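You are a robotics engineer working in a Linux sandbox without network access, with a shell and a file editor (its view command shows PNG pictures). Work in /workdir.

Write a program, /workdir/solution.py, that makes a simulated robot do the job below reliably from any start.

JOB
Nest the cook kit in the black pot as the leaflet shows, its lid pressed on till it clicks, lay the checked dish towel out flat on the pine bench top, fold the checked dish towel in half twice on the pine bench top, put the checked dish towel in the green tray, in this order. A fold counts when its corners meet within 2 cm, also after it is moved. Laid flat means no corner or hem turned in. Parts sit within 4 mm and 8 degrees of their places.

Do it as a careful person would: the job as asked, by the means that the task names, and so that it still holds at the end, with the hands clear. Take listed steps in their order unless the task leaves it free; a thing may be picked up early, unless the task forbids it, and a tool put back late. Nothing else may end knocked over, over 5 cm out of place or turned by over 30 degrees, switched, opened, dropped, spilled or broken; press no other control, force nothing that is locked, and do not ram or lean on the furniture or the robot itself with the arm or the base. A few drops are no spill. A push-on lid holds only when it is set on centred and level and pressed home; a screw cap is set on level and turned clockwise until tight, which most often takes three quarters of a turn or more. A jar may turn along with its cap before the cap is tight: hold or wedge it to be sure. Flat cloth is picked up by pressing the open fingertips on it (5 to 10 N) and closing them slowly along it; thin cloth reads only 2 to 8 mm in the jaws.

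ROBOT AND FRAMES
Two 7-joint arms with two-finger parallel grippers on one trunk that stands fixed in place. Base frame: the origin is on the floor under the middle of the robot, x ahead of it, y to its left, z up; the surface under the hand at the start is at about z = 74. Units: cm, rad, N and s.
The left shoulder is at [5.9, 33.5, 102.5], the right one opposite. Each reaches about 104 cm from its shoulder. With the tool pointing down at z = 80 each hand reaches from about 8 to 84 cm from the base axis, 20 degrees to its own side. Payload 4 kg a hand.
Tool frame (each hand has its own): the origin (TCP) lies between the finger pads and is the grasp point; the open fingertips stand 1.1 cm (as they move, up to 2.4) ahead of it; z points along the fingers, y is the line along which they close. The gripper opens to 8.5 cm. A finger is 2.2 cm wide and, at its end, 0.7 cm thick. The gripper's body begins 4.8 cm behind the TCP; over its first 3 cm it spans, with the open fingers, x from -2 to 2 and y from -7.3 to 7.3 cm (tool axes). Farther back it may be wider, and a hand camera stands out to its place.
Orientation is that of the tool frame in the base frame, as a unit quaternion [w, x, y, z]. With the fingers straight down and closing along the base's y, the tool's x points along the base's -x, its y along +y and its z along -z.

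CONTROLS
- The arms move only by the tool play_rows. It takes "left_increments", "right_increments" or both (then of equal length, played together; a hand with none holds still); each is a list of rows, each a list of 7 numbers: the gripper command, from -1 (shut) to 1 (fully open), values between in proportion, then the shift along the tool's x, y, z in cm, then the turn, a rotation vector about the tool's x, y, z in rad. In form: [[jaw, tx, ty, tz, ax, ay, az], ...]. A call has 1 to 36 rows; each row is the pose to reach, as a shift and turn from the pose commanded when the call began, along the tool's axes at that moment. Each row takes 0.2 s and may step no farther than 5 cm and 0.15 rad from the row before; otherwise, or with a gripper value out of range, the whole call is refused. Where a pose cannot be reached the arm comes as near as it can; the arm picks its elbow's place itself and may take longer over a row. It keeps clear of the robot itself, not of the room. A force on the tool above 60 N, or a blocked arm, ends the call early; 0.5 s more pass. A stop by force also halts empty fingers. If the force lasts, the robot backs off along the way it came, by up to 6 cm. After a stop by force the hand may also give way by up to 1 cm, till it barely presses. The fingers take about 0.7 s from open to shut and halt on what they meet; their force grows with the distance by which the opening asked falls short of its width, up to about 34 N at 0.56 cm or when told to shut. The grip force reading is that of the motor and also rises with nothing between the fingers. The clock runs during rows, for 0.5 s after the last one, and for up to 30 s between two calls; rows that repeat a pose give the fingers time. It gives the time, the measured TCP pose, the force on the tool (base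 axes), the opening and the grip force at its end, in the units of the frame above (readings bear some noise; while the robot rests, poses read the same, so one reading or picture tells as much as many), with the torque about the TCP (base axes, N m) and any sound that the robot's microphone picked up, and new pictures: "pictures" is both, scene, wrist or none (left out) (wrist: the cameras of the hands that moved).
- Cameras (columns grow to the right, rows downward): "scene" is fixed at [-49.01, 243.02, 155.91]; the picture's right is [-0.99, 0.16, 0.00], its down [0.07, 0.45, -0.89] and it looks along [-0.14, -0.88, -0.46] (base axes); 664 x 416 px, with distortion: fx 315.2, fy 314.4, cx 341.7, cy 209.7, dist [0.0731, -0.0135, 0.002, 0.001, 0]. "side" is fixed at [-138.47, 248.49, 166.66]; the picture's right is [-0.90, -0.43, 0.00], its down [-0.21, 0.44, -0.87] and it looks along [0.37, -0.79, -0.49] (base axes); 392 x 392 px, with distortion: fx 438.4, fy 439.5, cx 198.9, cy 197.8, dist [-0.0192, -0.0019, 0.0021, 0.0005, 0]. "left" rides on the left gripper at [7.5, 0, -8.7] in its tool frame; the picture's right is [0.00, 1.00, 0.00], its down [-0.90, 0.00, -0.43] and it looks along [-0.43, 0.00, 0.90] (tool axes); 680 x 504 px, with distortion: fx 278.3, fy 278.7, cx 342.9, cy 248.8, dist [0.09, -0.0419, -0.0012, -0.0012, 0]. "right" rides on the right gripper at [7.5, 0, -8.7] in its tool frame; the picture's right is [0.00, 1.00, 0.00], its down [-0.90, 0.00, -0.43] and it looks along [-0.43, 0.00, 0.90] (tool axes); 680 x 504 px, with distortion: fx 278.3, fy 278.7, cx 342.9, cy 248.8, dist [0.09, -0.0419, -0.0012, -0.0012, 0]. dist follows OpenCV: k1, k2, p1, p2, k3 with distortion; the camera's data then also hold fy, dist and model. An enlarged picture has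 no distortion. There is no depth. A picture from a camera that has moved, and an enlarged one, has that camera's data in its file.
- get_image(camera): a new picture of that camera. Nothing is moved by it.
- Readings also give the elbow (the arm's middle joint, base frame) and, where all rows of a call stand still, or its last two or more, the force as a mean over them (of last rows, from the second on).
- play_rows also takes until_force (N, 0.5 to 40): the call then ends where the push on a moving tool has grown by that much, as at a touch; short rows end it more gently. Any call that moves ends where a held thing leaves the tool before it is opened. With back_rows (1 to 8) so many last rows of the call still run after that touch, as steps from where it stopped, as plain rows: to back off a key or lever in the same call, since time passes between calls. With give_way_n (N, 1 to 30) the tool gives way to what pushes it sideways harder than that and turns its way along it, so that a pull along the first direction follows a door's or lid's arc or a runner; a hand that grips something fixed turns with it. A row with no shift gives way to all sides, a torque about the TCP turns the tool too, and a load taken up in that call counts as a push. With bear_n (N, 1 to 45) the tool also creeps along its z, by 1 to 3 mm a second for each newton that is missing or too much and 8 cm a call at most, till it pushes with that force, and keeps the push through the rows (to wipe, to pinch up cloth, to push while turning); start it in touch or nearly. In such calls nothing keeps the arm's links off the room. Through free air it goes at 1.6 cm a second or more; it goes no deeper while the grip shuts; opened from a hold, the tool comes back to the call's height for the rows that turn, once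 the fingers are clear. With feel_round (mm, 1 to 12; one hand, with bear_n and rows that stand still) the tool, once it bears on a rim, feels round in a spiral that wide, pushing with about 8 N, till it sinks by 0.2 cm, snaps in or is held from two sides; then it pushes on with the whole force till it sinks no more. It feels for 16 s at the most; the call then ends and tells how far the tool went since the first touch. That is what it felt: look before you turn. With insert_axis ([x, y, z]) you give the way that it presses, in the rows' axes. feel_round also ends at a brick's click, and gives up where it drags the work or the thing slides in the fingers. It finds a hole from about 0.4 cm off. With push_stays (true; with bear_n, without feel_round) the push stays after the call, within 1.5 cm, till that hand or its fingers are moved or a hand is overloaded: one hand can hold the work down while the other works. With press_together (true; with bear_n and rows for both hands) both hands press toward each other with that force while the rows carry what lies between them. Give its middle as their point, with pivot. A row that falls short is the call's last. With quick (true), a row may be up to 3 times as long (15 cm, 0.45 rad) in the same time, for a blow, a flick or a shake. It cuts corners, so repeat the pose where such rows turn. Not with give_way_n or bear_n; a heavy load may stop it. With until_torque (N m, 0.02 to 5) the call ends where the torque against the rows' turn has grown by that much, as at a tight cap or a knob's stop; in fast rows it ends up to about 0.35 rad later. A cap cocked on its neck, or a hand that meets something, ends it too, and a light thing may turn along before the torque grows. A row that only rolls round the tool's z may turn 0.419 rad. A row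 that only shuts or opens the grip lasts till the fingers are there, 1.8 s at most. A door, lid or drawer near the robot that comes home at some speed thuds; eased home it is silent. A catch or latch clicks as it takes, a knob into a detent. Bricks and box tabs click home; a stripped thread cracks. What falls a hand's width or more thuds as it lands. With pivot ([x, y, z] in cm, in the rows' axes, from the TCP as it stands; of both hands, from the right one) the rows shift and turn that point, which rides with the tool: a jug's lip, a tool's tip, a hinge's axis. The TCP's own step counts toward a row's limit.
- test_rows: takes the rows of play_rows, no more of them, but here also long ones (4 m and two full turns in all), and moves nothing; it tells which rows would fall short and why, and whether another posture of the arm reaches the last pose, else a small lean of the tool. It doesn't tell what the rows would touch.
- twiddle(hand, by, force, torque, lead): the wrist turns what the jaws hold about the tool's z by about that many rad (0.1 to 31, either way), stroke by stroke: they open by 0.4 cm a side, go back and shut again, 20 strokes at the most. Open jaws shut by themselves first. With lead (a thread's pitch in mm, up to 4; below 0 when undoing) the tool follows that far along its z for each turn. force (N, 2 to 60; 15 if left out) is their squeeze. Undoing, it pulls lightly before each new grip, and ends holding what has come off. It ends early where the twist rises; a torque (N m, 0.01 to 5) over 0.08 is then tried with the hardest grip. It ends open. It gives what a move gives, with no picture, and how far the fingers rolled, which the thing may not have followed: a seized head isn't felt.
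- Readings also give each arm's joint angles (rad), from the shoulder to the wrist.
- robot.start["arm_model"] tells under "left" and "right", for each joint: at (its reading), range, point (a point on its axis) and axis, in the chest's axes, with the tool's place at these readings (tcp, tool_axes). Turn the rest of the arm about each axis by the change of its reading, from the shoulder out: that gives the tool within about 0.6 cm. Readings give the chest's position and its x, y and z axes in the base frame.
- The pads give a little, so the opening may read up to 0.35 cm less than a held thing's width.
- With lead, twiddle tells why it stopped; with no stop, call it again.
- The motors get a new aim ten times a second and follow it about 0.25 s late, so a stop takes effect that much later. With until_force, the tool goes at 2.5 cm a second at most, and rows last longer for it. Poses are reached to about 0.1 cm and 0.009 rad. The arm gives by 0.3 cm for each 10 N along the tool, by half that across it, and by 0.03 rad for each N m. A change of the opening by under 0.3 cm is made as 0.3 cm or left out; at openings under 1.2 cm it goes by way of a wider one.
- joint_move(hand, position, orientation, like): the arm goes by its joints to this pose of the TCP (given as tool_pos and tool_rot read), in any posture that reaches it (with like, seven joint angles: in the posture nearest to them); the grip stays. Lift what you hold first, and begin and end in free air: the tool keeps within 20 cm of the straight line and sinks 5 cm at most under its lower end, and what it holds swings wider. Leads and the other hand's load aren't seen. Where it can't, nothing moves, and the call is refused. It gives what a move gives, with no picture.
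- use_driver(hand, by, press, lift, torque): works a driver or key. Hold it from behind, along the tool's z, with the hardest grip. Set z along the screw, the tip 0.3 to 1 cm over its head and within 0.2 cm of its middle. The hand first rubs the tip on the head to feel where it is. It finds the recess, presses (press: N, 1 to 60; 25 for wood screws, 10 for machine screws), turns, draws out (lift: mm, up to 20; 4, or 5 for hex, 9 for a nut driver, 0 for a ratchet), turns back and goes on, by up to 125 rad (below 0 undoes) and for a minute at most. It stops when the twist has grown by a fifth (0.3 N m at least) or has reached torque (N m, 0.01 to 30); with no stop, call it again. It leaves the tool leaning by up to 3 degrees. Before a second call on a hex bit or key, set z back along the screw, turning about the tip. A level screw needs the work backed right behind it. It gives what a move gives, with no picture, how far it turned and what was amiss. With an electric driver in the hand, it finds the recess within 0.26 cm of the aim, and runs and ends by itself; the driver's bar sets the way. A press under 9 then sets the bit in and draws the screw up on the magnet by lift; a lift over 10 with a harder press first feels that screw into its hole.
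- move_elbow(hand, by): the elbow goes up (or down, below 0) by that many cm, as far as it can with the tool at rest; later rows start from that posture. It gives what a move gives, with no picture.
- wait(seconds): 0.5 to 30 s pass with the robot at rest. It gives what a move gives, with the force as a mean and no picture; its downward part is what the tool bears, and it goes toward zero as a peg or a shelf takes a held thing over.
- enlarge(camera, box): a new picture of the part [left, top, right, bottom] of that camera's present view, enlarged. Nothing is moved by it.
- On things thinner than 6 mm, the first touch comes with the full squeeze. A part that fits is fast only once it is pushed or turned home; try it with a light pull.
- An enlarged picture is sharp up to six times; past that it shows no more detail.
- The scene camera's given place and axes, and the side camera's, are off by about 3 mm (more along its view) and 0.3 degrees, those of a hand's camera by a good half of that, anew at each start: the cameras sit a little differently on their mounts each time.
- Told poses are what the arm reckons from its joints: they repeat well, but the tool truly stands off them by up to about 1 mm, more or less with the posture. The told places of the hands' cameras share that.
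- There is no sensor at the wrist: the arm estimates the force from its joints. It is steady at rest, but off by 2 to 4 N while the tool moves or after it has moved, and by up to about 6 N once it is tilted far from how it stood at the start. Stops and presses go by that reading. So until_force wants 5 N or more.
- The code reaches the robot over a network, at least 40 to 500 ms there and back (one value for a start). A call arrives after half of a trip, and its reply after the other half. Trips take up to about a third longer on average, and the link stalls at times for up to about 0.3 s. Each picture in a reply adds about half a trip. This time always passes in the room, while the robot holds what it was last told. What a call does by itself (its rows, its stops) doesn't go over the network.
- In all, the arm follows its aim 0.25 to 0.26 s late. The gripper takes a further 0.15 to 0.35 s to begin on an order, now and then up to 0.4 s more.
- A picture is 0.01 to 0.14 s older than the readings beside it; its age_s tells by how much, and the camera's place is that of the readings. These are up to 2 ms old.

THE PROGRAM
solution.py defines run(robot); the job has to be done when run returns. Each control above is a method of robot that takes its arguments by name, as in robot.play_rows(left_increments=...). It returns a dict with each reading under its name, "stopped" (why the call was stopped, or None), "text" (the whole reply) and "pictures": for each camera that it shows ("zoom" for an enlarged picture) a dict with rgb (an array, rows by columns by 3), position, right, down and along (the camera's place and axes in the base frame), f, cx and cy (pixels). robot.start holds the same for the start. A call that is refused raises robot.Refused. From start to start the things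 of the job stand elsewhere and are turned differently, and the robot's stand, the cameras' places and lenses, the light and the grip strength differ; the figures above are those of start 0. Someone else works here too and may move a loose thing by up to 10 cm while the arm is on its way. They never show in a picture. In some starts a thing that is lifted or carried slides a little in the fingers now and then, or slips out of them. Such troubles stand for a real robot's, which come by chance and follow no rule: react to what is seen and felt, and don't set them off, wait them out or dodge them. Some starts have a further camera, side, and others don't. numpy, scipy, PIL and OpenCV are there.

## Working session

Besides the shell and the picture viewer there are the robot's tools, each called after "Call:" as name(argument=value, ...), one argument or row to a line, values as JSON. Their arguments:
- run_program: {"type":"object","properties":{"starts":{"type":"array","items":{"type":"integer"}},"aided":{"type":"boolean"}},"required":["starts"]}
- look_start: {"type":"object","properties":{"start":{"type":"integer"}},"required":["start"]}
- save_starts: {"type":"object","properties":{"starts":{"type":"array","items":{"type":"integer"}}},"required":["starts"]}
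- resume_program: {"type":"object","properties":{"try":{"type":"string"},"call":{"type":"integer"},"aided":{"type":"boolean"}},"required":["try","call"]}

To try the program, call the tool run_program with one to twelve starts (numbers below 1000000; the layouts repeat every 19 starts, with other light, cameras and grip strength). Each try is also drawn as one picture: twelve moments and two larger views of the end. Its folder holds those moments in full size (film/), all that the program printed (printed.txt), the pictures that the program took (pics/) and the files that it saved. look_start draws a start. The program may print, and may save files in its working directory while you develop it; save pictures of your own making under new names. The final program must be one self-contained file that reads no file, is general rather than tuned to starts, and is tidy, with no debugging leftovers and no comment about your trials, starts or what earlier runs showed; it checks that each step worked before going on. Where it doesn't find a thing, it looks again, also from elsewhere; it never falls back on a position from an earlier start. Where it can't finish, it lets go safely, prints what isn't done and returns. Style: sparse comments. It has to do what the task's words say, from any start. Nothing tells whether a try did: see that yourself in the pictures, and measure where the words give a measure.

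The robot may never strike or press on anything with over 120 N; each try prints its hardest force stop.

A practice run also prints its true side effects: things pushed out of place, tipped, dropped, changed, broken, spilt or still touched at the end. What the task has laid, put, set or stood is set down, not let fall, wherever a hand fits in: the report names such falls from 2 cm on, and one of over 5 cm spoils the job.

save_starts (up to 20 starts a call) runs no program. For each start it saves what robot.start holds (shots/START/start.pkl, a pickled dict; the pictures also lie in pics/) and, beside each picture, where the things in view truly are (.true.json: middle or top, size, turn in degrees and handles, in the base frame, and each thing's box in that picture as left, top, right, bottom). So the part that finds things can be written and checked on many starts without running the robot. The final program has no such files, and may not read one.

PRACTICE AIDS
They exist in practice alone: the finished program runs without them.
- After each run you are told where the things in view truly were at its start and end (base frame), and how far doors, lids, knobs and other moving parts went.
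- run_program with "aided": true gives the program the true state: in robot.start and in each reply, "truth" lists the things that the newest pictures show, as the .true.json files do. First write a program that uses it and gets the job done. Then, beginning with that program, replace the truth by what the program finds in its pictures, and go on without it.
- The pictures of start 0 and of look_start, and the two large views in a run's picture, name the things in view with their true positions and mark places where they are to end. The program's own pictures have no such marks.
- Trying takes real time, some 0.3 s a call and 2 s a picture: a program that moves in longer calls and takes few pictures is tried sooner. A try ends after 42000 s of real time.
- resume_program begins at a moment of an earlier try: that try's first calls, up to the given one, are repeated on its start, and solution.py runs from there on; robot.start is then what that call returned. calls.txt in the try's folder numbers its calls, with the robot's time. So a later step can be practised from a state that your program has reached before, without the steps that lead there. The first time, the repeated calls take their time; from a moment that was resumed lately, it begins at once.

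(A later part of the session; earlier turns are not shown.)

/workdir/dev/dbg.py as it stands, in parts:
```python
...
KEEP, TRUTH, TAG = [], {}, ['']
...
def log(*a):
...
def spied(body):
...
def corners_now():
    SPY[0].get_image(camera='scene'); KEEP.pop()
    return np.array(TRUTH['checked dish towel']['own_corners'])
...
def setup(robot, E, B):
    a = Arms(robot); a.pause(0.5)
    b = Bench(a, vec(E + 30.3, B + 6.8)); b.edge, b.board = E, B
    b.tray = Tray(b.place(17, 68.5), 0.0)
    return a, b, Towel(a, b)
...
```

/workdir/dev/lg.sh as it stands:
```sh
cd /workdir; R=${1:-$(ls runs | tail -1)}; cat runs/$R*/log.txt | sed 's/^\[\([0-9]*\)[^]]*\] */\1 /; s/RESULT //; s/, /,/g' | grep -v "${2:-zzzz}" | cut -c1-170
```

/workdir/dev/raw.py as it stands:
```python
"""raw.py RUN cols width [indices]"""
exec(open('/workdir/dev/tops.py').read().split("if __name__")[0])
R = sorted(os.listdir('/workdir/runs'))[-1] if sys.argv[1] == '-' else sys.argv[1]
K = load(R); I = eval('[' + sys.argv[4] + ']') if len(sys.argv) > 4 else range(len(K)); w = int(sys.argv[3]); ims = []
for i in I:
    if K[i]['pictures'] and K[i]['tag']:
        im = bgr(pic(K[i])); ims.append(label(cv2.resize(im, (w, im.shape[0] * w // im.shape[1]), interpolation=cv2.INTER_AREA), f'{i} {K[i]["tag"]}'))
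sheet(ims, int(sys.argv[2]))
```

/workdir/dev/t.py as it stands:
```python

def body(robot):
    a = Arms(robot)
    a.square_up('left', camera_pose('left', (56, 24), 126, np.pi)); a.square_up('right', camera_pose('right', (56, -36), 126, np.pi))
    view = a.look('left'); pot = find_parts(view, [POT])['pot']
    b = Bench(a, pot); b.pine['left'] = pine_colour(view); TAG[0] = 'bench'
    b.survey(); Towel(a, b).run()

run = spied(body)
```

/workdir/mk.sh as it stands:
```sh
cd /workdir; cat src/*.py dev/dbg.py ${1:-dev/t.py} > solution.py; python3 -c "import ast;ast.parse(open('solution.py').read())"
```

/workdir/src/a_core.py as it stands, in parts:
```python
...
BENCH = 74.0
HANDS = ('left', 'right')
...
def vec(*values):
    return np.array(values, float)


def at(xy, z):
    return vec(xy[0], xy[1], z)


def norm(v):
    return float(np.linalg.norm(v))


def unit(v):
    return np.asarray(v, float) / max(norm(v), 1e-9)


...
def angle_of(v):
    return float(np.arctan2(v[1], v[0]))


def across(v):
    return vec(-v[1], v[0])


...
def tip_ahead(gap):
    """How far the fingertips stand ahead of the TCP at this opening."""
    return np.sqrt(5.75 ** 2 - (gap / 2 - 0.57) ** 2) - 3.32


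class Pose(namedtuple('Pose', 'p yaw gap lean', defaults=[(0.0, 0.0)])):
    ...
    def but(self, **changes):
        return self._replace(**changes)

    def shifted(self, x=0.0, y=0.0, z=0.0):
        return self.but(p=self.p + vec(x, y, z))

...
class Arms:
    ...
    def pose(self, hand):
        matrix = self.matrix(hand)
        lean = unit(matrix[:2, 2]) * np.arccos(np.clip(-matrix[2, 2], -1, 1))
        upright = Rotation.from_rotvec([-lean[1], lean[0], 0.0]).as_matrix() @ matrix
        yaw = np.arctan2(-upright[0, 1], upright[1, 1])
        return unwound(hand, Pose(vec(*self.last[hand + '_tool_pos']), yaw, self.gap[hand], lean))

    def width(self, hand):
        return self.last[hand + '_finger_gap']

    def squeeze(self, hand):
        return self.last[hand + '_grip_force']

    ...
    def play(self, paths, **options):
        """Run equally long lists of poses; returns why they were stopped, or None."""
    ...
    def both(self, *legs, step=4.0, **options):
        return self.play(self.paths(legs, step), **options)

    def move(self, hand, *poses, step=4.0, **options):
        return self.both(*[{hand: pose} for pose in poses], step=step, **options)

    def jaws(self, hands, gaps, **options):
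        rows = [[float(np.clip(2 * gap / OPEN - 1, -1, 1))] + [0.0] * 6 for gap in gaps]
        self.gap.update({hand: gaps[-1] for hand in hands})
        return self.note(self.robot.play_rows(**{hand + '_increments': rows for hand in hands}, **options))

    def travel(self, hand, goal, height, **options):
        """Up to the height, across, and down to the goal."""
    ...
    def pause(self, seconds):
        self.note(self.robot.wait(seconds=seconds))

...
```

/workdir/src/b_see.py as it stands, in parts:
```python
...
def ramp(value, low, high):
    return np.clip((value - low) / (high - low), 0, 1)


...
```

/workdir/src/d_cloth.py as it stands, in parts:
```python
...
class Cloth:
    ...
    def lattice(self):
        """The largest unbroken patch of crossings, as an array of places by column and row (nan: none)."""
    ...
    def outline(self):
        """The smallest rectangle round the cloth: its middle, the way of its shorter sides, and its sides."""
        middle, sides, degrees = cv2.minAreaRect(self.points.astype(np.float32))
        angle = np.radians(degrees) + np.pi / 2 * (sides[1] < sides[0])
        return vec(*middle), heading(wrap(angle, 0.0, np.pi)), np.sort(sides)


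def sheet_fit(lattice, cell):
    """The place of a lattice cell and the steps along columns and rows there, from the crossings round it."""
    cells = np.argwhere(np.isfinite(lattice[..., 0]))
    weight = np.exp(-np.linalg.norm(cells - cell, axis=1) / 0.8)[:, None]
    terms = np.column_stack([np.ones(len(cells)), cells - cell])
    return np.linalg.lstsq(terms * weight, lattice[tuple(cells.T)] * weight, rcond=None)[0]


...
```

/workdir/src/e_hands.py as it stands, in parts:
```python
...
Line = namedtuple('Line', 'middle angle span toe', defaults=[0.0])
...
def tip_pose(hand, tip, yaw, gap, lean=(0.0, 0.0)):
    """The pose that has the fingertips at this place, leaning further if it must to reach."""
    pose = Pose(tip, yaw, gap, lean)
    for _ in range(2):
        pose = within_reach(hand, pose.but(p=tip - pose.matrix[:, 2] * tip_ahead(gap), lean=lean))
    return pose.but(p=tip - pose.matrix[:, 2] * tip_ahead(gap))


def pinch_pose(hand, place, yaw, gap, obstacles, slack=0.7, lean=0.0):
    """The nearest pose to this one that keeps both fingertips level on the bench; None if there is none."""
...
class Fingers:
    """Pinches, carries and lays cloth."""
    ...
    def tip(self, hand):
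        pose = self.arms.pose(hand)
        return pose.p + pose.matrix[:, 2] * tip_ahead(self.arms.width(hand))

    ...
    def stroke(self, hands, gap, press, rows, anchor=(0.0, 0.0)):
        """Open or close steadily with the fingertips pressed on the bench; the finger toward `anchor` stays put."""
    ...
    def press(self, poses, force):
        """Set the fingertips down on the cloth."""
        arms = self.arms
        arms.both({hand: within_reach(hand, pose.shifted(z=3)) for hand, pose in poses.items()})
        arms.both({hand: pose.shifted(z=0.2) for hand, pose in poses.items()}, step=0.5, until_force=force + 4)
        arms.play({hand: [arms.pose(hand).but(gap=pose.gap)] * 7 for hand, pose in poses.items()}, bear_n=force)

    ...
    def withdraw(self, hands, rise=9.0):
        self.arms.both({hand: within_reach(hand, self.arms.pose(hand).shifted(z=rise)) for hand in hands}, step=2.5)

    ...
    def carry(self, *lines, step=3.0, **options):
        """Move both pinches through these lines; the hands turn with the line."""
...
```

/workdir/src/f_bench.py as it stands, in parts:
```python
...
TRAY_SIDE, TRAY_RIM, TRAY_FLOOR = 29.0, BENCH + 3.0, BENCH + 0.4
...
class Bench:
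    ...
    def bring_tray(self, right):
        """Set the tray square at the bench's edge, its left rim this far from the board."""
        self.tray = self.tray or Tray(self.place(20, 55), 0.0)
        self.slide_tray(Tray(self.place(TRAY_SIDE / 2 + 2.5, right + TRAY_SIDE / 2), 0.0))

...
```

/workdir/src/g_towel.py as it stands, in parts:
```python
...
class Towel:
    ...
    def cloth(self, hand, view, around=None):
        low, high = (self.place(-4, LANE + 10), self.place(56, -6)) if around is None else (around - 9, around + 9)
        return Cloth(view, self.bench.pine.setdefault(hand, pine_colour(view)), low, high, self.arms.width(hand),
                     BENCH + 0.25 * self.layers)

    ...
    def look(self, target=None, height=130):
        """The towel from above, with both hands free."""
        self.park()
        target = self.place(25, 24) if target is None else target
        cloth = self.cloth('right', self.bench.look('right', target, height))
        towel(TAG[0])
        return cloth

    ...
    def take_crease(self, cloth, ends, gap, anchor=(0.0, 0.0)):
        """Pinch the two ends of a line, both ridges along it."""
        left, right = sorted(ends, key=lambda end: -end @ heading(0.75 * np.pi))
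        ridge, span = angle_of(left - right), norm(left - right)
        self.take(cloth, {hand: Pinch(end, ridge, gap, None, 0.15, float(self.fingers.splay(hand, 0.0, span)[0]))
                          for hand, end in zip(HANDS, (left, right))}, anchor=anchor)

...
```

```bash
cd /workdir && cat >> dev/dbg.py <<'E'
def quad(tag):
    C = corners_now(); log('RESULT', tag, 'max %.1f' % max(norm(p - q) for p in C for q in C), np.round(C - C.mean(0), 1), 'at', np.round(C.mean(0) - vec(0, 0, 74), 1), 'top %.1f' % (TRUTH['checked dish towel']['top_z'] - 74))
E
cat > dev/t_s1.py <<'E'

def stow1(a, b, t, cloth, gap, inset):
    f = t.fingers; middle, onward, (depth, width) = cloth.outline(); tray = b.tray
    crease = middle + onward * (depth / 2 - inset)
    t.take_crease(cloth, [crease + s * across(onward) * (width / 2 - 2.4) for s in (1, -1)], gap); quad('pinched')
    TAG[0] = 'held'; a.look('left', (250, 235, 435, 375)); a.look('right', (250, 235, 435, 375))
    here = f.line(); y = tray.centre[1]; x0 = tray.centre[0] - TRAY_SIDE / 2; end = tray.centre[0] + 6.0
    def line(x, z): return Line(vec(x, y, z), np.pi / 2, here.span)
    high = TRAY_RIM + depth
    f.carry(here._replace(middle=at(here.middle - vec(8, 0, 0), high)), step=2.0); quad('lifted')
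    f.carry(line(x0 + 12, high), line(x0 - 3, high), step=2.5); a.pause(0.8); quad('hang')
    f.carry(line(x0 - 3, high - 5), line(end - 7, TRAY_RIM + 4), line(end - 1, TRAY_FLOOR + 2), line(end, TRAY_FLOOR + 0.8), step=1.5); quad('laid')
    a.jaws(HANDS, [0.0] * 4, bear_n=3); f.stroke(HANDS, gap, 3, 8, vec(-1, 0)); quad('spread'); f.withdraw(HANDS)
    TAG[0] = 'stowed'; t.look(tray.centre, 105); quad('stowed')
def body(robot):
    a, b, t = setup(robot, 21.75, 2.0); f = t.fingers; t.layers = 4; a.mount['left'][:] = (-0.35, 0.02, 0); a.mount['right'][:] = (-0.02, 0.04, 0)
    b.bring_tray(2 + 23.3 + 3.5); log('tray', b.tray.centre)
    TAG[0] = 'folded'; cloth = t.look(vec(41, -12), 112); log(*cloth.outline()); quad('before')
    stow1(a, b, t, cloth, 6.5, 3.4)
run = spied(body)
E
sh mk.sh dev/t_s1.py
```

```text
(no output)
```

Call:
resume_program(
  try="063_start101",
  call=178,
  aided=true,
)

```text
start 101: the program ran to its end; ended at 516 s after 46 calls; force stops 0; side effects: camp tray was pushed out of place; picture: runs/064_start101/film.png
truly, at the start (base frame, cm): windscreen ring middle [52.2, 21.5, 77.7], turned -166.0 degrees; brass dish middle [29.2, 27.1, 75.9], turned 143.0 degrees; purple can stove middle [41.5, 24.5, 77.2], turned -90.0 degrees; orange flame cover middle [41.3, 7.5, 76.7], turned -90.0 degrees; white fuel measure middle [40.5, 16.2, 75.7], turned -90.0 degrees; billy lid middle [31.3, 10.0, 76.3], turned -90.0 degrees; checked dish towel middle [52.2, -15.7, 76.6], its own corners [[53.8, -29.5, 74.1], [48.5, -17.6, 74.1], [58.5, -6.3, 74.1], [48.2, -20.0, 77.8]], 16% lying open; pine bench top top [61.5, -20.5, 74.0], turned 90.0 degrees; camp tray top [43.7, -54.5, 74.4], turned -82.0 degrees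; black billy pot middle [52.3, 8.8, 78.8], turned -90.0 degrees; cook kit board middle [42.5, 16.0, 75.0], turned -90.0 degrees
truly, at the end (base frame, cm): windscreen ring middle [52.2, 21.5, 77.7], turned -166.0 degrees; brass dish middle [29.2, 27.1, 75.9], turned 143.0 degrees; purple can stove middle [41.5, 24.5, 77.2], turned -90.0 degrees; orange flame cover middle [41.3, 7.5, 76.7], turned -90.0 degrees; billy lid middle [31.3, 10.0, 76.3], turned -90.0 degrees; checked dish towel middle [41.8, -41.0, 75.2], its own corners [[33.2, -31.3, 74.9], [33.1, -31.4, 74.7], [33.1, -30.8, 74.5], [34.7, -30.7, 74.9]], 22% lying open; pine bench top top [61.5, -20.5, 74.0], turned 90.0 degrees; camp tray top [38.9, -41.3, 74.4], turned -90.0 degrees; green tray middle [38.9, -41.3, 75.5], turned -90.0 degrees; cook kit board middle [42.5, 16.0, 75.0], turned -90.0 degrees; black billy pot middle [52.3, 8.8, 78.8], turned -90.0 degrees; green camp t-shirt middle [71.1, -56.0, 77.5], its own corners (two of the hem, then the upper outer ends) [[79.2, -56.4, 74.2], [71.6, -58.3, 74.1], [69.5, -46.1, 74.1], [77.2, -63.3, 74.3]], the middle of its top edge [62.0, -50.7, 74.2], 17% lying open
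```

```bash
cd /workdir && sh dev/lg.sh "" " towel "; python3 dev/raw.py - 3 500
```

```text
3 tray [38.8,-67.0] [29.2,28.4] 0.00 true [39.0,-66.6,74.4] -90.00
6 rim 0.32 23.80
11 tray [38.8,-41.5] [28.6,28.4] 0.00 true [38.9,-41.3,74.4] -90.00
11 tray [38.8,-41.5]
14 [40.85,-12.6] [1.0,0.0] [17.0,21.2]
15 before max 1.6 [[-0.4,-0.1,0.0],[-0.4,-0.4,-0.1],[0.9,0.6,-0.2],[-0.1,-0.1,0.2]] at [32.8,-1.6,0.3] top 2.2
17 shift [0.29,0.29] 0.96
18 shift [0.13,-0.46] 0.88
23 pinched l 0.72/23 r 0.72/23
24 pinched l 0.76/18 r 0.76/17
25 pinched l 0.72/17 r 0.72/24
26 pinched l 0.72/17 r 0.76/18
28 pinched max 1.8 [[-0.5,-0.2,0.2],[-0.6,-0.4,-0.0],[0.0,0.4,-0.2],[1.1,0.1,0.2]] at [35.2,-1.8,0.3] top 4.2
32 lifted max 2.9 [[-0.4,-0.4,-0.2],[-0.4,-0.4,-0.5],[1.4,0.3,-0.7],[-0.5,0.3,1.5]] at [37.6,-2.9,7.8] top 23.0
35 hang max 3.0 [[-0.4,-0.3,-0.2],[-0.3,-0.3,-0.6],[1.5,0.4,-0.7],[-0.7,0.4,1.4]] at [21.2,-31.6,8.2] top 23.3
38 laid max 1.7 [[-0.3,-0.3,0.2],[-0.4,-0.3,-0.0],[-0.4,0.2,-0.2],[1.2,0.3,0.2]] at [33.3,-30.9,0.8] top 4.6
41 spread max 1.8 [[-0.3,-0.2,0.2],[-0.4,-0.3,-0.0],[-0.4,0.2,-0.2],[1.2,0.4,0.2]] at [33.5,-31.0,0.8] top 4.1
46 stowed max 1.8 [[-0.3,-0.2,0.2],[-0.4,-0.3,-0.0],[-0.4,0.2,-0.2],[1.2,0.4,0.2]] at [33.5,-31.0,0.8] top 4.0
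```

View /workdir/v/o.png

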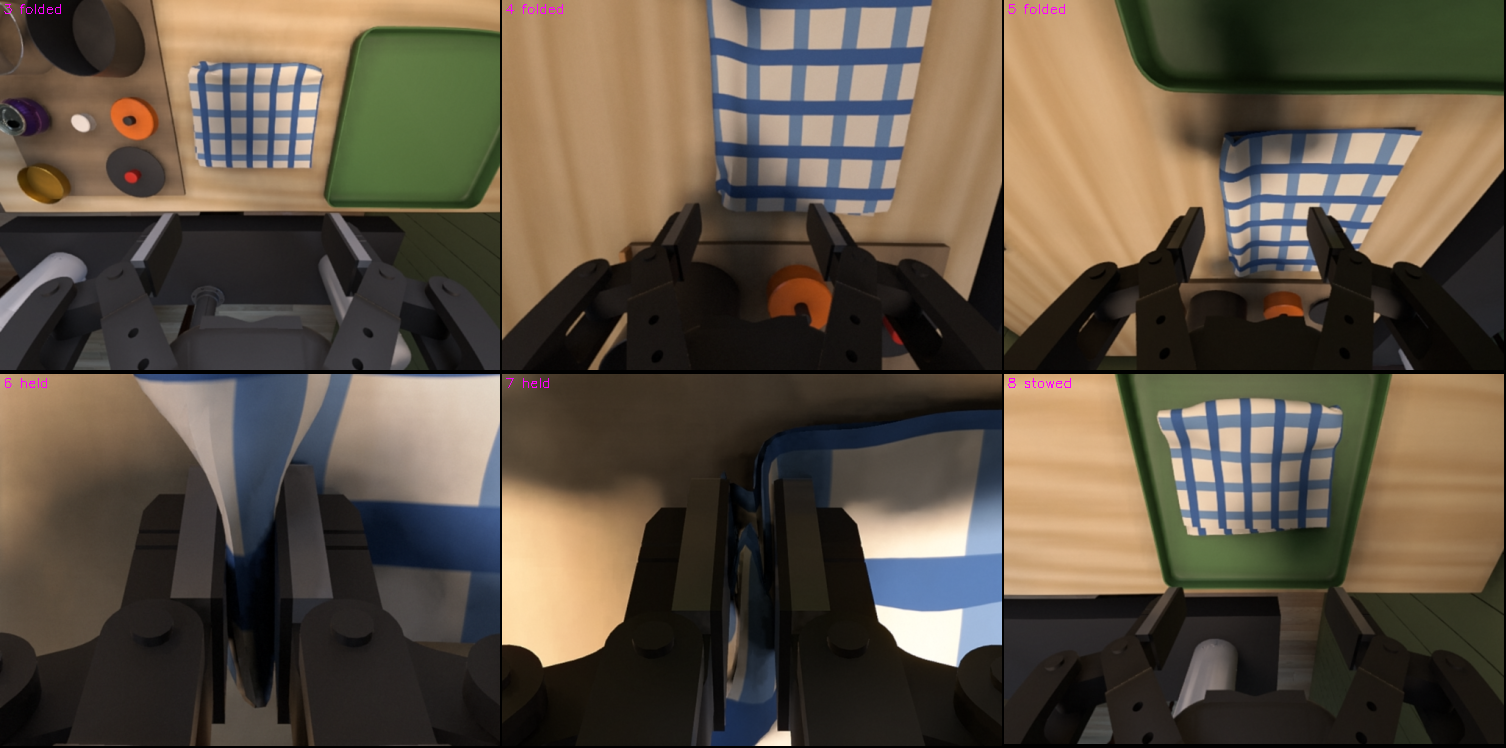

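```bash
cd /workdir && cat > dev/t_s2.py <<'E'

def body(robot):
    a, b, t = setup(robot, 21.75, 2.0); f = t.fingers; t.layers = 4; a.gap = dict.fromkeys(HANDS, 0.0); E = 21.75
    here = f.line(); quad('laid'); end = here.middle[0]; y = here.middle[1]; high = BENCH + 19.8
    def line(x, z): return Line(vec(x, y, z), np.pi / 2, here.span)
    for back, z, grab in ((0.0, 0.8, 0.5), (1.0, 0.5, 0.5), (2.0, 1.2, 0.5)):
        f.carry(line(end - back, BENCH + z)); quad('set %.1f' % back); a.pause(1)
        held = {h: a.pose(h) for h in HANDS}
        a.jaws(HANDS, [1.5, 2.5, 2.5]); a.both({h: a.pose(h).shifted(z=8) for h in HANDS}, step=1.0); a.pause(3); quad('free')
        TAG[0] = 'free %.1f' % back; a.look('left', (190, 120, 490, 330))
        goal = {h: held[h].but(gap=6.0, p=held[h].p + vec(1.2, 0, grab - z - tip_ahead(0) + tip_ahead(6.0))) for h in HANDS}
        a.both({h: a.pose(h).but(gap=6.0, p=at(goal[h].p, a.pose(h).p[2])) for h in HANDS}); a.both(goal, step=1.0)
        a.play({h: [goal[h].but(gap=g, p=goal[h].p + vec(-1.2 * (1 - g / 6), 0, tip_ahead(g) - tip_ahead(6.0))) for g in (5.2, 4.4, 3.6, 2.8, 2, 1.2, 0, 0, 0)] for h in HANDS})
        log('RESULT regrip', [a.width(h) for h in HANDS], [a.squeeze(h) for h in HANDS]); quad('regripped'); TAG[0] = 'regrip'; a.look('left', (250, 235, 435, 375))
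        f.carry(line(end - 8, high), line(E - 3, high), step=2.5); a.pause(0.8); quad('hang')
        f.carry(line(E - 3, high - 7), line(end - 7, BENCH + 4), line(end - 1, BENCH + 1.5), line(end, BENCH + 0.8), step=1.5); quad('laid')
run = spied(body)
E
sh mk.sh dev/t_s2.py
```

```text
(no output)
```

Call:
resume_program(
  try="063_start101",
  call=172,
  aided=true,
)

```text
start 101: the program ran to its end; ended at 520 s after 59 calls; force stops 0; side effects: camp tray was pushed out of place; camp towel is still touched; picture: runs/065_start101/film.png
truly, at the start (base frame, cm): windscreen ring middle [52.2, 21.5, 77.7], turned -166.0 degrees; brass dish middle [29.2, 27.1, 75.9], turned 143.0 degrees; purple can stove middle [41.5, 24.5, 77.2], turned -90.0 degrees; orange flame cover middle [41.3, 7.5, 76.7], turned -90.0 degrees; white fuel measure middle [40.5, 16.2, 75.7], turned -90.0 degrees; billy lid middle [31.3, 10.0, 76.3], turned -90.0 degrees; checked dish towel middle [52.2, -15.7, 76.6], its own corners [[53.8, -29.5, 74.1], [48.5, -17.6, 74.1], [58.5, -6.3, 74.1], [48.2, -20.0, 77.8]], 16% lying open; pine bench top top [61.5, -20.5, 74.0], turned 90.0 degrees; camp tray top [43.7, -54.5, 74.4], turned -82.0 degrees; black billy pot middle [52.3, 8.8, 78.8], turned -90.0 degrees; cook kit board middle [42.5, 16.0, 75.0], turned -90.0 degrees
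truly, at the end (base frame, cm): windscreen ring middle [52.2, 21.5, 77.7], turned -166.0 degrees; brass dish middle [29.2, 27.1, 75.9], turned 143.0 degrees; purple can stove middle [41.5, 24.5, 77.2], turned -90.0 degrees; orange flame cover middle [41.3, 7.5, 76.7], turned -90.0 degrees; white fuel measure middle [40.5, 16.2, 75.7], turned -90.0 degrees; billy lid middle [31.3, 10.0, 76.3], turned -90.0 degrees; checked dish towel middle [41.7, -12.3, 74.9], its own corners [[33.3, -2.7, 74.5], [32.5, -3.4, 74.3], [34.5, -1.6, 74.1], [34.9, -2.1, 74.5]], 20% lying open; pine bench top top [61.5, -20.5, 74.0], turned 90.0 degrees; camp tray top [39.0, -66.6, 74.4], turned -90.0 degrees; black billy pot middle [52.3, 8.8, 78.8], turned -90.0 degrees; cook kit board middle [42.5, 16.0, 75.0], turned -90.0 degrees; spacer sleeve middle [47.5, -4.5, 44.8], turned -90.0 degrees; wind gauge base middle [58.0, -20.5, 45.6], turned -90.0 degrees; wind gauge board middle [53.5, -20.5, 42.5], turned -90.0 degrees; vane boom middle [43.5, 10.5, 42.8], turned -90.0 degrees; three-armed rotor middle [61.7, -3.0, 42.8], turned -90.0 degrees
```

```bash
cd /workdir && sh dev/lg.sh "" " towel "; python3 dev/raw.py - 3 450
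```

```text
2 laid max 1.6 [[-0.4,-0.1,0.1],[-0.4,-0.4,-0.1],[1.0,0.6,-0.1],[-0.2,-0.1,0.2]] at [31.2,-1.8,0.2] top 3.3
4 set 0.0 max 1.6 [[-0.3,-0.1,0.0],[-0.4,-0.4,-0.2],[0.9,0.6,-0.2],[-0.3,-0.1,0.2]] at [31.3,-1.8,0.2] top 3.2
9 free max 1.7 [[-0.3,-0.1,0.1],[-0.4,-0.5,-0.1],[0.9,0.6,-0.1],[-0.3,-0.1,0.2]] at [31.4,-1.8,0.2] top 2.2
13 regrip [0.52,0.44] [27.8,27.6]
14 regripped max 1.6 [[-0.5,-0.1,0.1],[-0.5,-0.5,-0.0],[0.7,0.6,-0.2],[0.4,0.0,0.2]] at [32.1,-2.1,0.3] top 3.3
18 hang max 3.8 [[-0.6,-0.4,-0.5],[-0.8,-0.8,-1.0],[2.2,0.8,0.5],[-0.7,0.3,1.0]] at [18.8,-2.6,5.5] top 22.5
21 laid max 3.0 [[-0.7,-0.4,0.0],[-1.0,-0.8,-0.0],[1.4,1.0,-0.2],[0.4,0.1,0.2]] at [32.3,-1.8,0.2] top 3.6
23 set 1.0 max 3.1 [[-0.8,-0.3,0.1],[-1.1,-0.7,-0.1],[1.5,1.0,-0.2],[0.3,0.1,0.1]] at [31.8,-1.7,0.3] top 3.5
28 free max 3.1 [[-0.8,-0.3,0.1],[-1.1,-0.7,-0.1],[1.5,1.0,-0.1],[0.2,0.1,0.2]] at [31.4,-1.9,0.2] top 3.6
32 regrip [0.6,0.48] [14.3,27.3]
33 regripped max 3.6 [[-0.9,-0.3,0.0],[-1.2,-0.8,-0.1],[1.8,1.2,-0.1],[0.3,-0.1,0.1]] at [32.6,-2.0,0.2] top 4.3
37 hang max 3.7 [[-0.2,-0.4,-1.1],[-0.2,-0.6,-1.3],[1.2,0.8,1.8],[-0.7,0.1,0.6]] at [19.3,-1.8,7.5] top 23.4
40 laid max 3.7 [[-1.1,-0.5,0.0],[-1.2,-0.7,-0.1],[1.9,1.3,-0.1],[0.3,-0.0,0.2]] at [33.5,-2.0,0.2] top 4.4
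42 set 2.0 max 3.7 [[-1.1,-0.5,0.0],[-1.2,-0.6,-0.1],[2.0,1.3,-0.1],[0.3,-0.0,0.1]] at [31.7,-2.2,0.2] top 4.9
47 free max 3.7 [[-1.1,-0.5,0.0],[-1.2,-0.6,-0.1],[2.0,1.3,-0.1],[0.3,-0.0,0.1]] at [31.4,-2.2,0.2] top 3.4
51 regrip [1.44,0.76] [26.3,22.2]
52 regripped max 3.3 [[-1.0,-0.5,0.0],[-1.2,-0.7,-0.1],[1.5,1.2,-0.1],[0.6,0.0,0.1]] at [32.5,-2.1,0.2] top 4.2
56 hang max 3.2 [[-0.2,-0.2,-0.5],[-0.2,-1.0,-1.5],[0.8,0.8,0.5],[-0.5,0.5,1.3]] at [18.4,-2.4,7.9] top 23.2
59 laid max 2.7 [[-0.5,-0.3,0.2],[-1.3,-1.0,-0.0],[0.7,0.8,-0.2],[1.1,0.3,0.2]] at [33.8,-2.4,0.3] top 4.4
```

View /workdir/v/o.png

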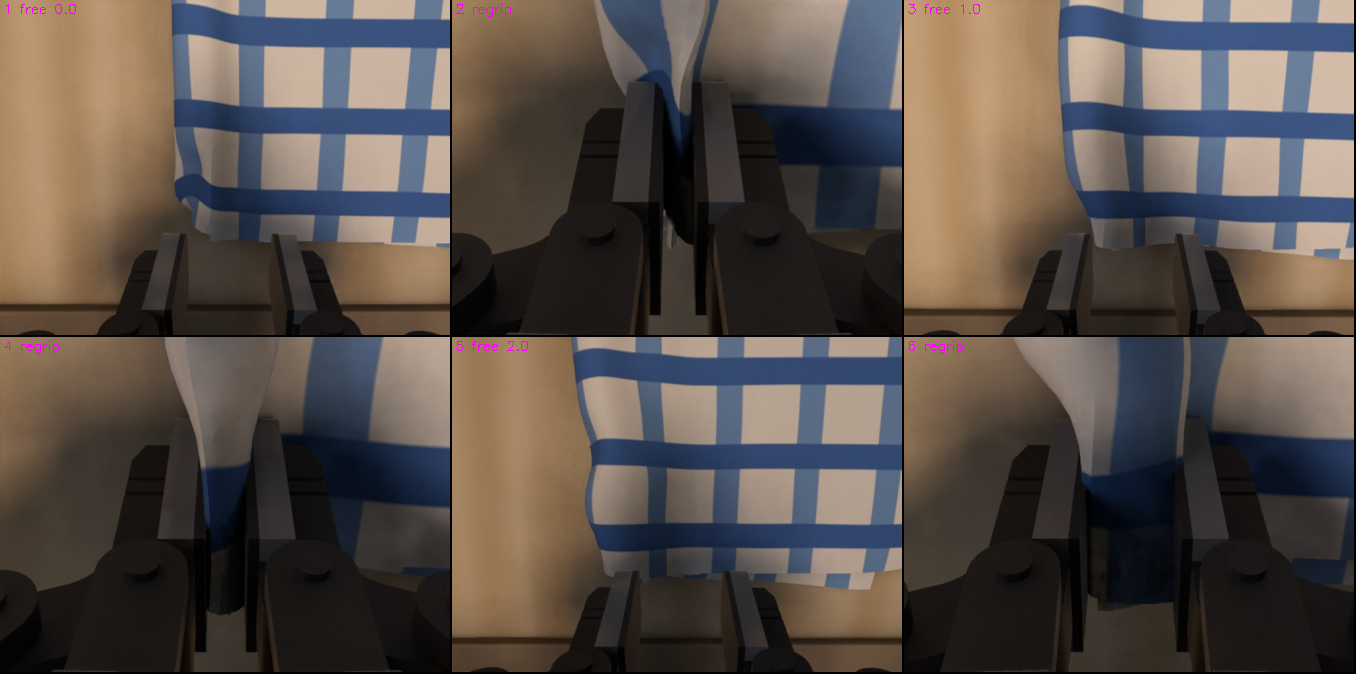

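```bash
cd /workdir && cat > dev/t_s3.py <<'E'

def snap(a, tag): TAG[0] = tag; quad(tag); a.look('right')
def body(robot):
    a, b, t = setup(robot, 21.75, 2.0); f = t.fingers; t.layers = 4; a.gap = dict.fromkeys(HANDS, 0.0); E = 21.75
    here = f.line(); end = here.middle[0]; y = here.middle[1]
    f.carry(here._replace(middle=here.middle + vec(-0.6, 0, -0.2))); a.pause(1)
    a.jaws(HANDS, [1.5, 2.5, 2.5]); a.both({h: a.pose(h).shifted(z=8) for h in HANDS}, step=1.0)
    TAG[0] = 'free'; cloth = t.look(vec(40, -12), 105); quad('free'); lat = cloth.lattice(); log(lat.shape, np.round(lat[:, 2], 1), end)
    foot = vec(end - 1.2, y); gap = 5.5
    pose = tip_pose('right', at(foot + vec(gap / 2, 0), BENCH + 0.7), -np.pi / 2, gap)
    a.travel('right', pose.shifted(z=6), 90); a.move('right', pose, step=1.0)
    a.play({'right': [tip_pose('right', at(foot + vec(g / 2 + 0.2, 0), BENCH + 0.7), -np.pi / 2, g) for g in (4.8, 4, 3.2, 2.4, 1.6, 0.8, 0, 0, 0)]})
    log('RESULT regrip', a.width('right'), a.squeeze('right')); snap(a, 'regripped')
    p = f.tip('right')[:2]; ang = 0.0; goal = vec(39, -46); poses = []
    while norm(goal - p) > 1.5:
        d = unit(goal - p) if p[1] > -30 else unit(vec(39, p[1] - 8) - p); p = p + 1.5 * d; ang += 1.5 / 11 * np.sin(angle_of(d) - ang)
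        poses.append(tip_pose('right', at(p, BENCH + 1.2 + 6 * ramp(p[1], -34, -46)), ang - np.pi / 2, 0.0))
        if p[1] < -46: break
    n = len(poses) // 2; a.play({'right': poses[:n]}); snap(a, 'half'); a.play({'right': poses[n:]}); snap(a, 'before rim'); log('ang', ang)
    for tag, way in (('over', ((-56, 7.2), (-62, 4.5))), ('in', ((-70, 2.5), (-75, 1.3)))):
        a.move('right', *[tip_pose('right', vec(39, yy, BENCH + z), -np.pi, 0.0) for yy, z in way], step=1.2); snap(a, tag)
    a.jaws(['right'], [2.0] * 2); a.move('right', a.pose('right').shifted(y=-2.6), step=0.7); f.withdraw(['right'])
    TAG[0] = 'stowed'; t.look(b.tray.centre, 108); quad('stowed')
run = spied(body)
E
sh mk.sh dev/t_s3.py
```

```text
(no output)
```

Call:
resume_program(
  try="063_start101",
  call=172,
  aided=true,
)

```text
start 101: the program ran to its end; ended at 468 s after 33 calls; force stops 0; side effects: camp tray was pushed out of place; picture: runs/066_start101/film.png
truly, at the start (base frame, cm): windscreen ring middle [52.2, 21.5, 77.7], turned -166.0 degrees; brass dish middle [29.2, 27.1, 75.9], turned 143.0 degrees; purple can stove middle [41.5, 24.5, 77.2], turned -90.0 degrees; orange flame cover middle [41.3, 7.5, 76.7], turned -90.0 degrees; white fuel measure middle [40.5, 16.2, 75.7], turned -90.0 degrees; billy lid middle [31.3, 10.0, 76.3], turned -90.0 degrees; checked dish towel middle [52.2, -15.7, 76.6], its own corners [[53.8, -29.5, 74.1], [48.5, -17.6, 74.1], [58.5, -6.3, 74.1], [48.2, -20.0, 77.8]], 16% lying open; pine bench top top [61.5, -20.5, 74.0], turned 90.0 degrees; camp tray top [43.7, -54.5, 74.4], turned -82.0 degrees; black billy pot middle [52.3, 8.8, 78.8], turned -90.0 degrees; cook kit board middle [42.5, 16.0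, 75.0], turned -90.0 degrees
truly, at the end (base frame, cm): windscreen ring middle [52.2, 21.5, 77.7], turned -166.0 degrees; brass dish middle [29.2, 27.1, 75.9], turned 143.0 degrees; purple can stove middle [41.5, 24.5, 77.2], turned -90.0 degrees; orange flame cover middle [41.3, 7.5, 76.7], turned -90.0 degrees; billy lid middle [31.3, 10.0, 76.3], turned -90.0 degrees; checked dish towel middle [39.3, -67.8, 74.8], its own corners [[49.5, -60.1, 74.8], [49.0, -57.5, 75.1], [50.0, -58.7, 74.5], [49.3, -60.9, 75.0]], 27% lying open; pine bench top top [61.5, -20.5, 74.0], turned 90.0 degrees; camp tray top [39.0, -66.6, 74.4], turned -90.0 degrees; green tray middle [39.0, -66.6, 75.5], turned -90.0 degrees; cook kit board middle [42.5, 16.0, 75.0], turned -90.0 degrees; black billy pot middle [52.3, 8.8, 78.8], turned -90.0 degrees; green camp t-shirt middle [71.1, -56.0, 77.5], its own corners (two of the hem, then the upper outer ends) [[79.2, -56.4, 74.2], [71.6, -58.3, 74.1], [69.5, -46.1, 74.1], [77.2, -63.3, 74.3]], the middle of its top edge [62.0, -50.7, 74.2], 17% lying open
```

```bash
cd /workdir && sh dev/lg.sh "" " towel "; python3 dev/raw.py - 4 370
```

```text
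9 free max 1.6 [[-0.3,-0.1,0.0],[-0.4,-0.4,-0.2],[0.9,0.6,-0.2],[-0.3,-0.1,0.2]] at [31.0,-1.8,0.2] top 2.3
9 [4.0,5.0,2.0] [[32.6,-11.6],[36.4,-11.6],[40.2,-11.6],[44.0,-11.8]] 45.56
12 regrip 0.32 27.30
13 regripped max 1.6 [[-0.3,-0.1,0.0],[-0.3,-0.5,-0.2],[0.9,0.6,-0.2],[-0.2,-0.1,0.2]] at [30.5,-1.8,0.2] top 2.4
16 half max 1.7 [[-0.2,0.1,0.1],[-0.6,0.3,-0.0],[0.9,-0.4,-0.2],[-0.2,-0.1,0.2]] at [46.3,-11.2,0.3] top 2.8
19 before rim max 1.8 [[-0.1,-0.5,0.0],[-0.5,1.2,0.0],[0.6,-0.0,-0.3],[-0.2,-0.6,0.2]] at [49.6,-31.9,0.4] top 8.3
20 ang -1.60
22 over max 3.0 [[0.0,-0.9,0.3],[-0.5,1.5,-0.5],[0.5,0.3,-0.7],[-0.1,-1.1,0.8]] at [49.5,-47.9,0.8] top 6.0
25 in max 2.8 [[0.1,-0.9,-0.0],[-0.5,1.6,0.2],[0.5,0.5,-0.3],[-0.0,-1.2,0.2]] at [49.4,-59.1,0.8] top 3.1
31 !! stopped in row 3 (right hand): the arm was blocked; the commanded pose is now the measured one
33 stowed max 3.4 [[0.0,-0.8,-0.0],[-0.5,1.8,0.2],[0.5,0.6,-0.3],[-0.2,-1.6,0.2]] at [49.4,-59.3,0.8] top 2.7
```

View /workdir/v/o.png

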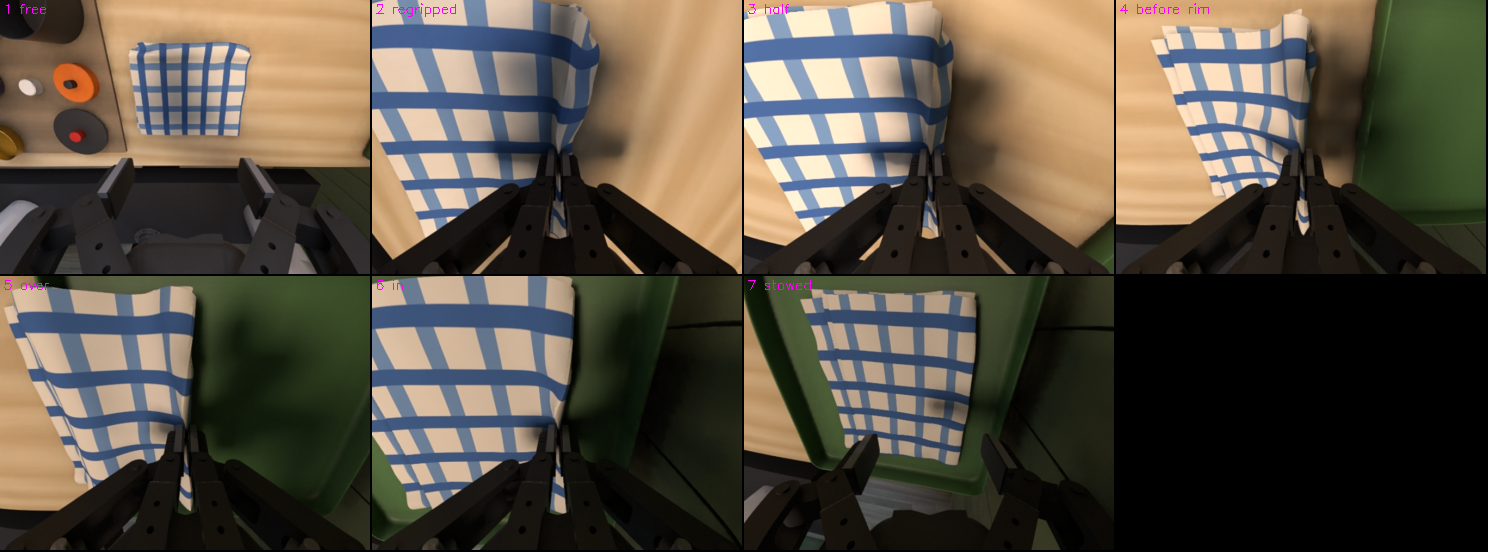

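```bash
cd /workdir && cat > dev/t_s4.py <<'E'

def snap(a, tag): TAG[0] = tag; quad(tag); a.look('right')
def body(robot):
    a, b, t = setup(robot, 21.75, 2.0); f = t.fingers; t.layers = 4; E = 21.75; gap = 6.6
    quad('start'); p = vec(41, -23.2 + 3.6)
    pose = pinch_pose('right', p, -np.pi, gap, [], 0, 0)
    a.travel('right', pose.shifted(z=6), 90); f.press({'right': pose}, 6); f.stroke(['right'], 0.0, 6, 10); a.move('right', a.pose('right').shifted(z=0.4))
    log('RESULT grip', a.width('right'), a.squeeze('right')); snap(a, 'pinched')
    for tag, way in (('before rim', ((-34, 1.0), (-46, 7.2))), ('over', ((-56, 7.2), (-62, 4.5))), ('in', ((-70, 2.5), (-73.5, 1.3)))):
        a.move('right', *[tip_pose('right', vec(39, yy, BENCH + z), -np.pi, 0.0) for yy, z in way], step=1.2); snap(a, tag)
    a.jaws(['right'], [0.0] * 4, bear_n=3); f.stroke(['right'], gap, 3, 8, vec(0, 1)); snap(a, 'spread'); f.withdraw(['right'])
    TAG[0] = 'stowed'; t.look(b.tray.centre, 108); quad('stowed')
run = spied(body)
E
sh mk.sh dev/t_s4.py
```

```text
(no output)
```

Call:
resume_program(
  try="063_start101",
  call=178,
  aided=true,
)

```text
start 101: the program ran to its end; ended at 470 s after 29 calls; force stops 0; side effects: camp tray was pushed out of place; picture: runs/067_start101/film.png
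truly, at the start (base frame, cm): windscreen ring middle [52.2, 21.5, 77.7], turned -166.0 degrees; brass dish middle [29.2, 27.1, 75.9], turned 143.0 degrees; purple can stove middle [41.5, 24.5, 77.2], turned -90.0 degrees; orange flame cover middle [41.3, 7.5, 76.7], turned -90.0 degrees; white fuel measure middle [40.5, 16.2, 75.7], turned -90.0 degrees; billy lid middle [31.3, 10.0, 76.3], turned -90.0 degrees; checked dish towel middle [52.2, -15.7, 76.6], its own corners [[53.8, -29.5, 74.1], [48.5, -17.6, 74.1], [58.5, -6.3, 74.1], [48.2, -20.0, 77.8]], 16% lying open; pine bench top top [61.5, -20.5, 74.0], turned 90.0 degrees; camp tray top [43.7, -54.5, 74.4], turned -82.0 degrees; black billy pot middle [52.3, 8.8, 78.8], turned -90.0 degrees; cook kit board middle [42.5, 16.0, 75.0], turned -90.0 degrees
truly, at the end (base frame, cm): windscreen ring middle [52.2, 21.5, 77.7], turned -166.0 degrees; brass dish middle [29.2, 27.1, 75.9], turned 143.0 degrees; purple can stove middle [41.5, 24.5, 77.2], turned -90.0 degrees; orange flame cover middle [41.3, 7.5, 76.7], turned -90.0 degrees; white fuel measure middle [40.5, 16.2, 75.7], turned -90.0 degrees; billy lid middle [31.3, 10.0, 76.3], turned -90.0 degrees; checked dish towel middle [39.3, -64.1, 75.4], its own corners [[30.9, -58.4, 75.8], [41.8, -48.5, 75.7], [43.3, -49.0, 74.2], [30.9, -58.6, 76.0]], 29% lying open; pine bench top top [61.5, -20.5, 74.0], turned 90.0 degrees; camp tray top [39.0, -67.2, 74.4], turned -90.0 degrees; green tray middle [39.0, -67.2, 75.5], turned -90.0 degrees; cook kit board middle [42.5, 16.0, 75.0], turned -90.0 degrees; black billy pot middle [52.3, 8.8, 78.8], turned -90.0 degrees; green camp t-shirt middle [71.1, -56.0, 77.5], its own corners (two of the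 hem, then the upper outer ends) [[79.2, -56.4, 74.2], [71.6, -58.3, 74.1], [69.5, -46.1, 74.1], [77.2, -63.3, 74.3]], the middle of its top edge [62.0, -50.7, 74.2], 17% lying open
truly, parts that move: brown kit box right side turns from 90 (shut) to 0 (open) degrees: 0 at the start, 0 to 0 on the way, 0 at the end
```

```bash
cd /workdir && sh dev/lg.sh "" " towel "; python3 dev/raw.py - 3 400
```

```text
2 start max 1.6 [[-0.4,-0.1,0.0],[-0.4,-0.4,-0.1],[0.9,0.6,-0.2],[-0.1,-0.1,0.2]] at [32.8,-1.6,0.3] top 2.2
8 grip 1.24 26.10
9 pinched max 2.0 [[-0.4,-0.4,0.0],[-0.4,0.0,-0.1],[0.9,1.0,-0.2],[-0.2,-0.6,0.2]] at [33.1,-3.3,0.3] top 2.9
13 before rim max 8.4 [[-1.9,-3.3,-0.1],[1.0,3.0,0.1],[2.5,3.8,-0.2],[-1.7,-3.5,0.1]] at [31.7,-29.7,0.3] top 8.7
16 over max 16.6 [[-5.2,-5.4,0.6],[4.5,5.5,-0.7],[6.2,5.8,-1.1],[-5.4,-5.9,1.0]] at [35.6,-41.5,1.2] top 6.1
19 in max 16.1 [[-5.9,-4.8,0.7],[5.0,5.0,-0.1],[6.7,4.9,-1.2],[-5.8,-5.1,0.8]] at [36.7,-52.7,1.3] top 3.7
23 spread max 15.8 [[-5.8,-4.8,0.5],[5.1,5.1,0.2],[6.6,4.6,-1.2],[-5.8,-5.0,0.5]] at [36.7,-53.6,1.5] top 3.7
27 !! stopped in row 4 (right hand): the arm was blocked; the commanded pose is now the measured one
29 stowed max 15.8 [[-5.8,-4.8,0.4],[5.1,5.1,0.3],[6.6,4.6,-1.2],[-5.8,-5.0,0.6]] at [36.7,-53.6,1.4] top 3.7
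```

View /workdir/v/o.png

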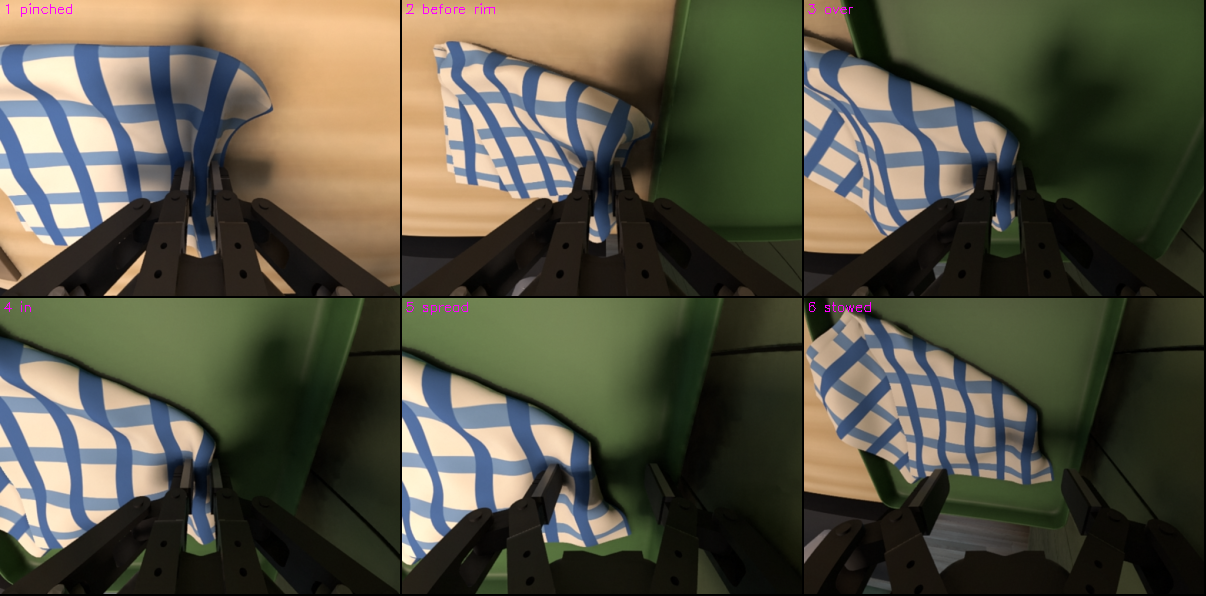

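```bash
cd /workdir && cat > dev/t_s5.py <<'E'

END = 0.8
Fingers.holding = lambda self, hand: True
def soft(self, poses, press, anchor):
    a = self.arms; self.press(poses, press); self.stroke(HANDS, END, press, 10); quad('closed'); grip(a)
    a.both({h: a.pose(h).shifted(z=0.4) for h in HANDS}); grip(a); return list(HANDS)
Fingers.pinch = soft
def grip(a): log('RESULT   grip', [a.width(h) for h in HANDS], [a.squeeze(h) for h in HANDS])
def body(robot):
    a, b, t = setup(robot, 21.75, 2.0); f = t.fingers; t.layers = 2; E = 21.75; a.mount['left'][:] = (-0.35, 0.02, 0); a.mount['right'][:] = (-0.02, 0.04, 0)
    cloth = t.cloth('right', a.look('right')); lattice = cloth.lattice()
    if lattice[4, -1, 0] < lattice[4, 0, 0]: lattice = lattice[:, ::-1]
    t.take_crease(cloth, [sheet_fit(lattice, (4, row))[0] for row in (0.05, 4.45)], 6.5)
    here = f.line(); end = E + 23.8; y = -12.5; high = BENCH + 19.8
    def line(x, z): return Line(vec(x, y, z), np.pi / 2, here.span)
    f.carry(here._replace(middle=at(here.middle, high)), line(E + 12, high), step=2.5)
    for i in range(3):
        f.carry(line(E - 3, high), step=2.5); a.pause(0.8); quad('hang'); grip(a)
        f.carry(line(E - 3, high - 7), line(end - 7, BENCH + 4), line(end - 1, BENCH + 1.5), line(end, BENCH + 0.8), line(end - 0.6, BENCH + 0.6), step=1.5); quad('laid'); a.pause(1)
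        held = {h: a.pose(h) for h in HANDS}
        a.jaws(HANDS, [1.5, 2.5, 2.5]); a.both({h: a.pose(h).shifted(z=8) for h in HANDS}, step=1.0); a.pause(3); quad('free')
        TAG[0] = 'free'; a.look('left', (190, 120, 490, 330))
        def at_gap(h, g): return held[h].but(gap=g, p=held[h].p + vec((g - END) / 2 - 0.5, 0, 0.3 + tip_ahead(g) - tip_ahead(END)))
        a.both({h: at_gap(h, 5.5).shifted(z=7) for h in HANDS}); a.both({h: at_gap(h, 5.5) for h in HANDS}, step=1.0)
        a.play({h: [at_gap(h, g) for g in (4.8, 4.1, 3.4, 2.7, 2, 1.3, END, END, END)] for h in HANDS})
        grip(a); quad('regripped'); TAG[0] = 'regrip'; a.look('left', (250, 235, 435, 375))
        f.carry(line(end - 8, high), step=2.0)
run = spied(body)
E
sh mk.sh dev/t_s5.py
```

```text
(no output)
```

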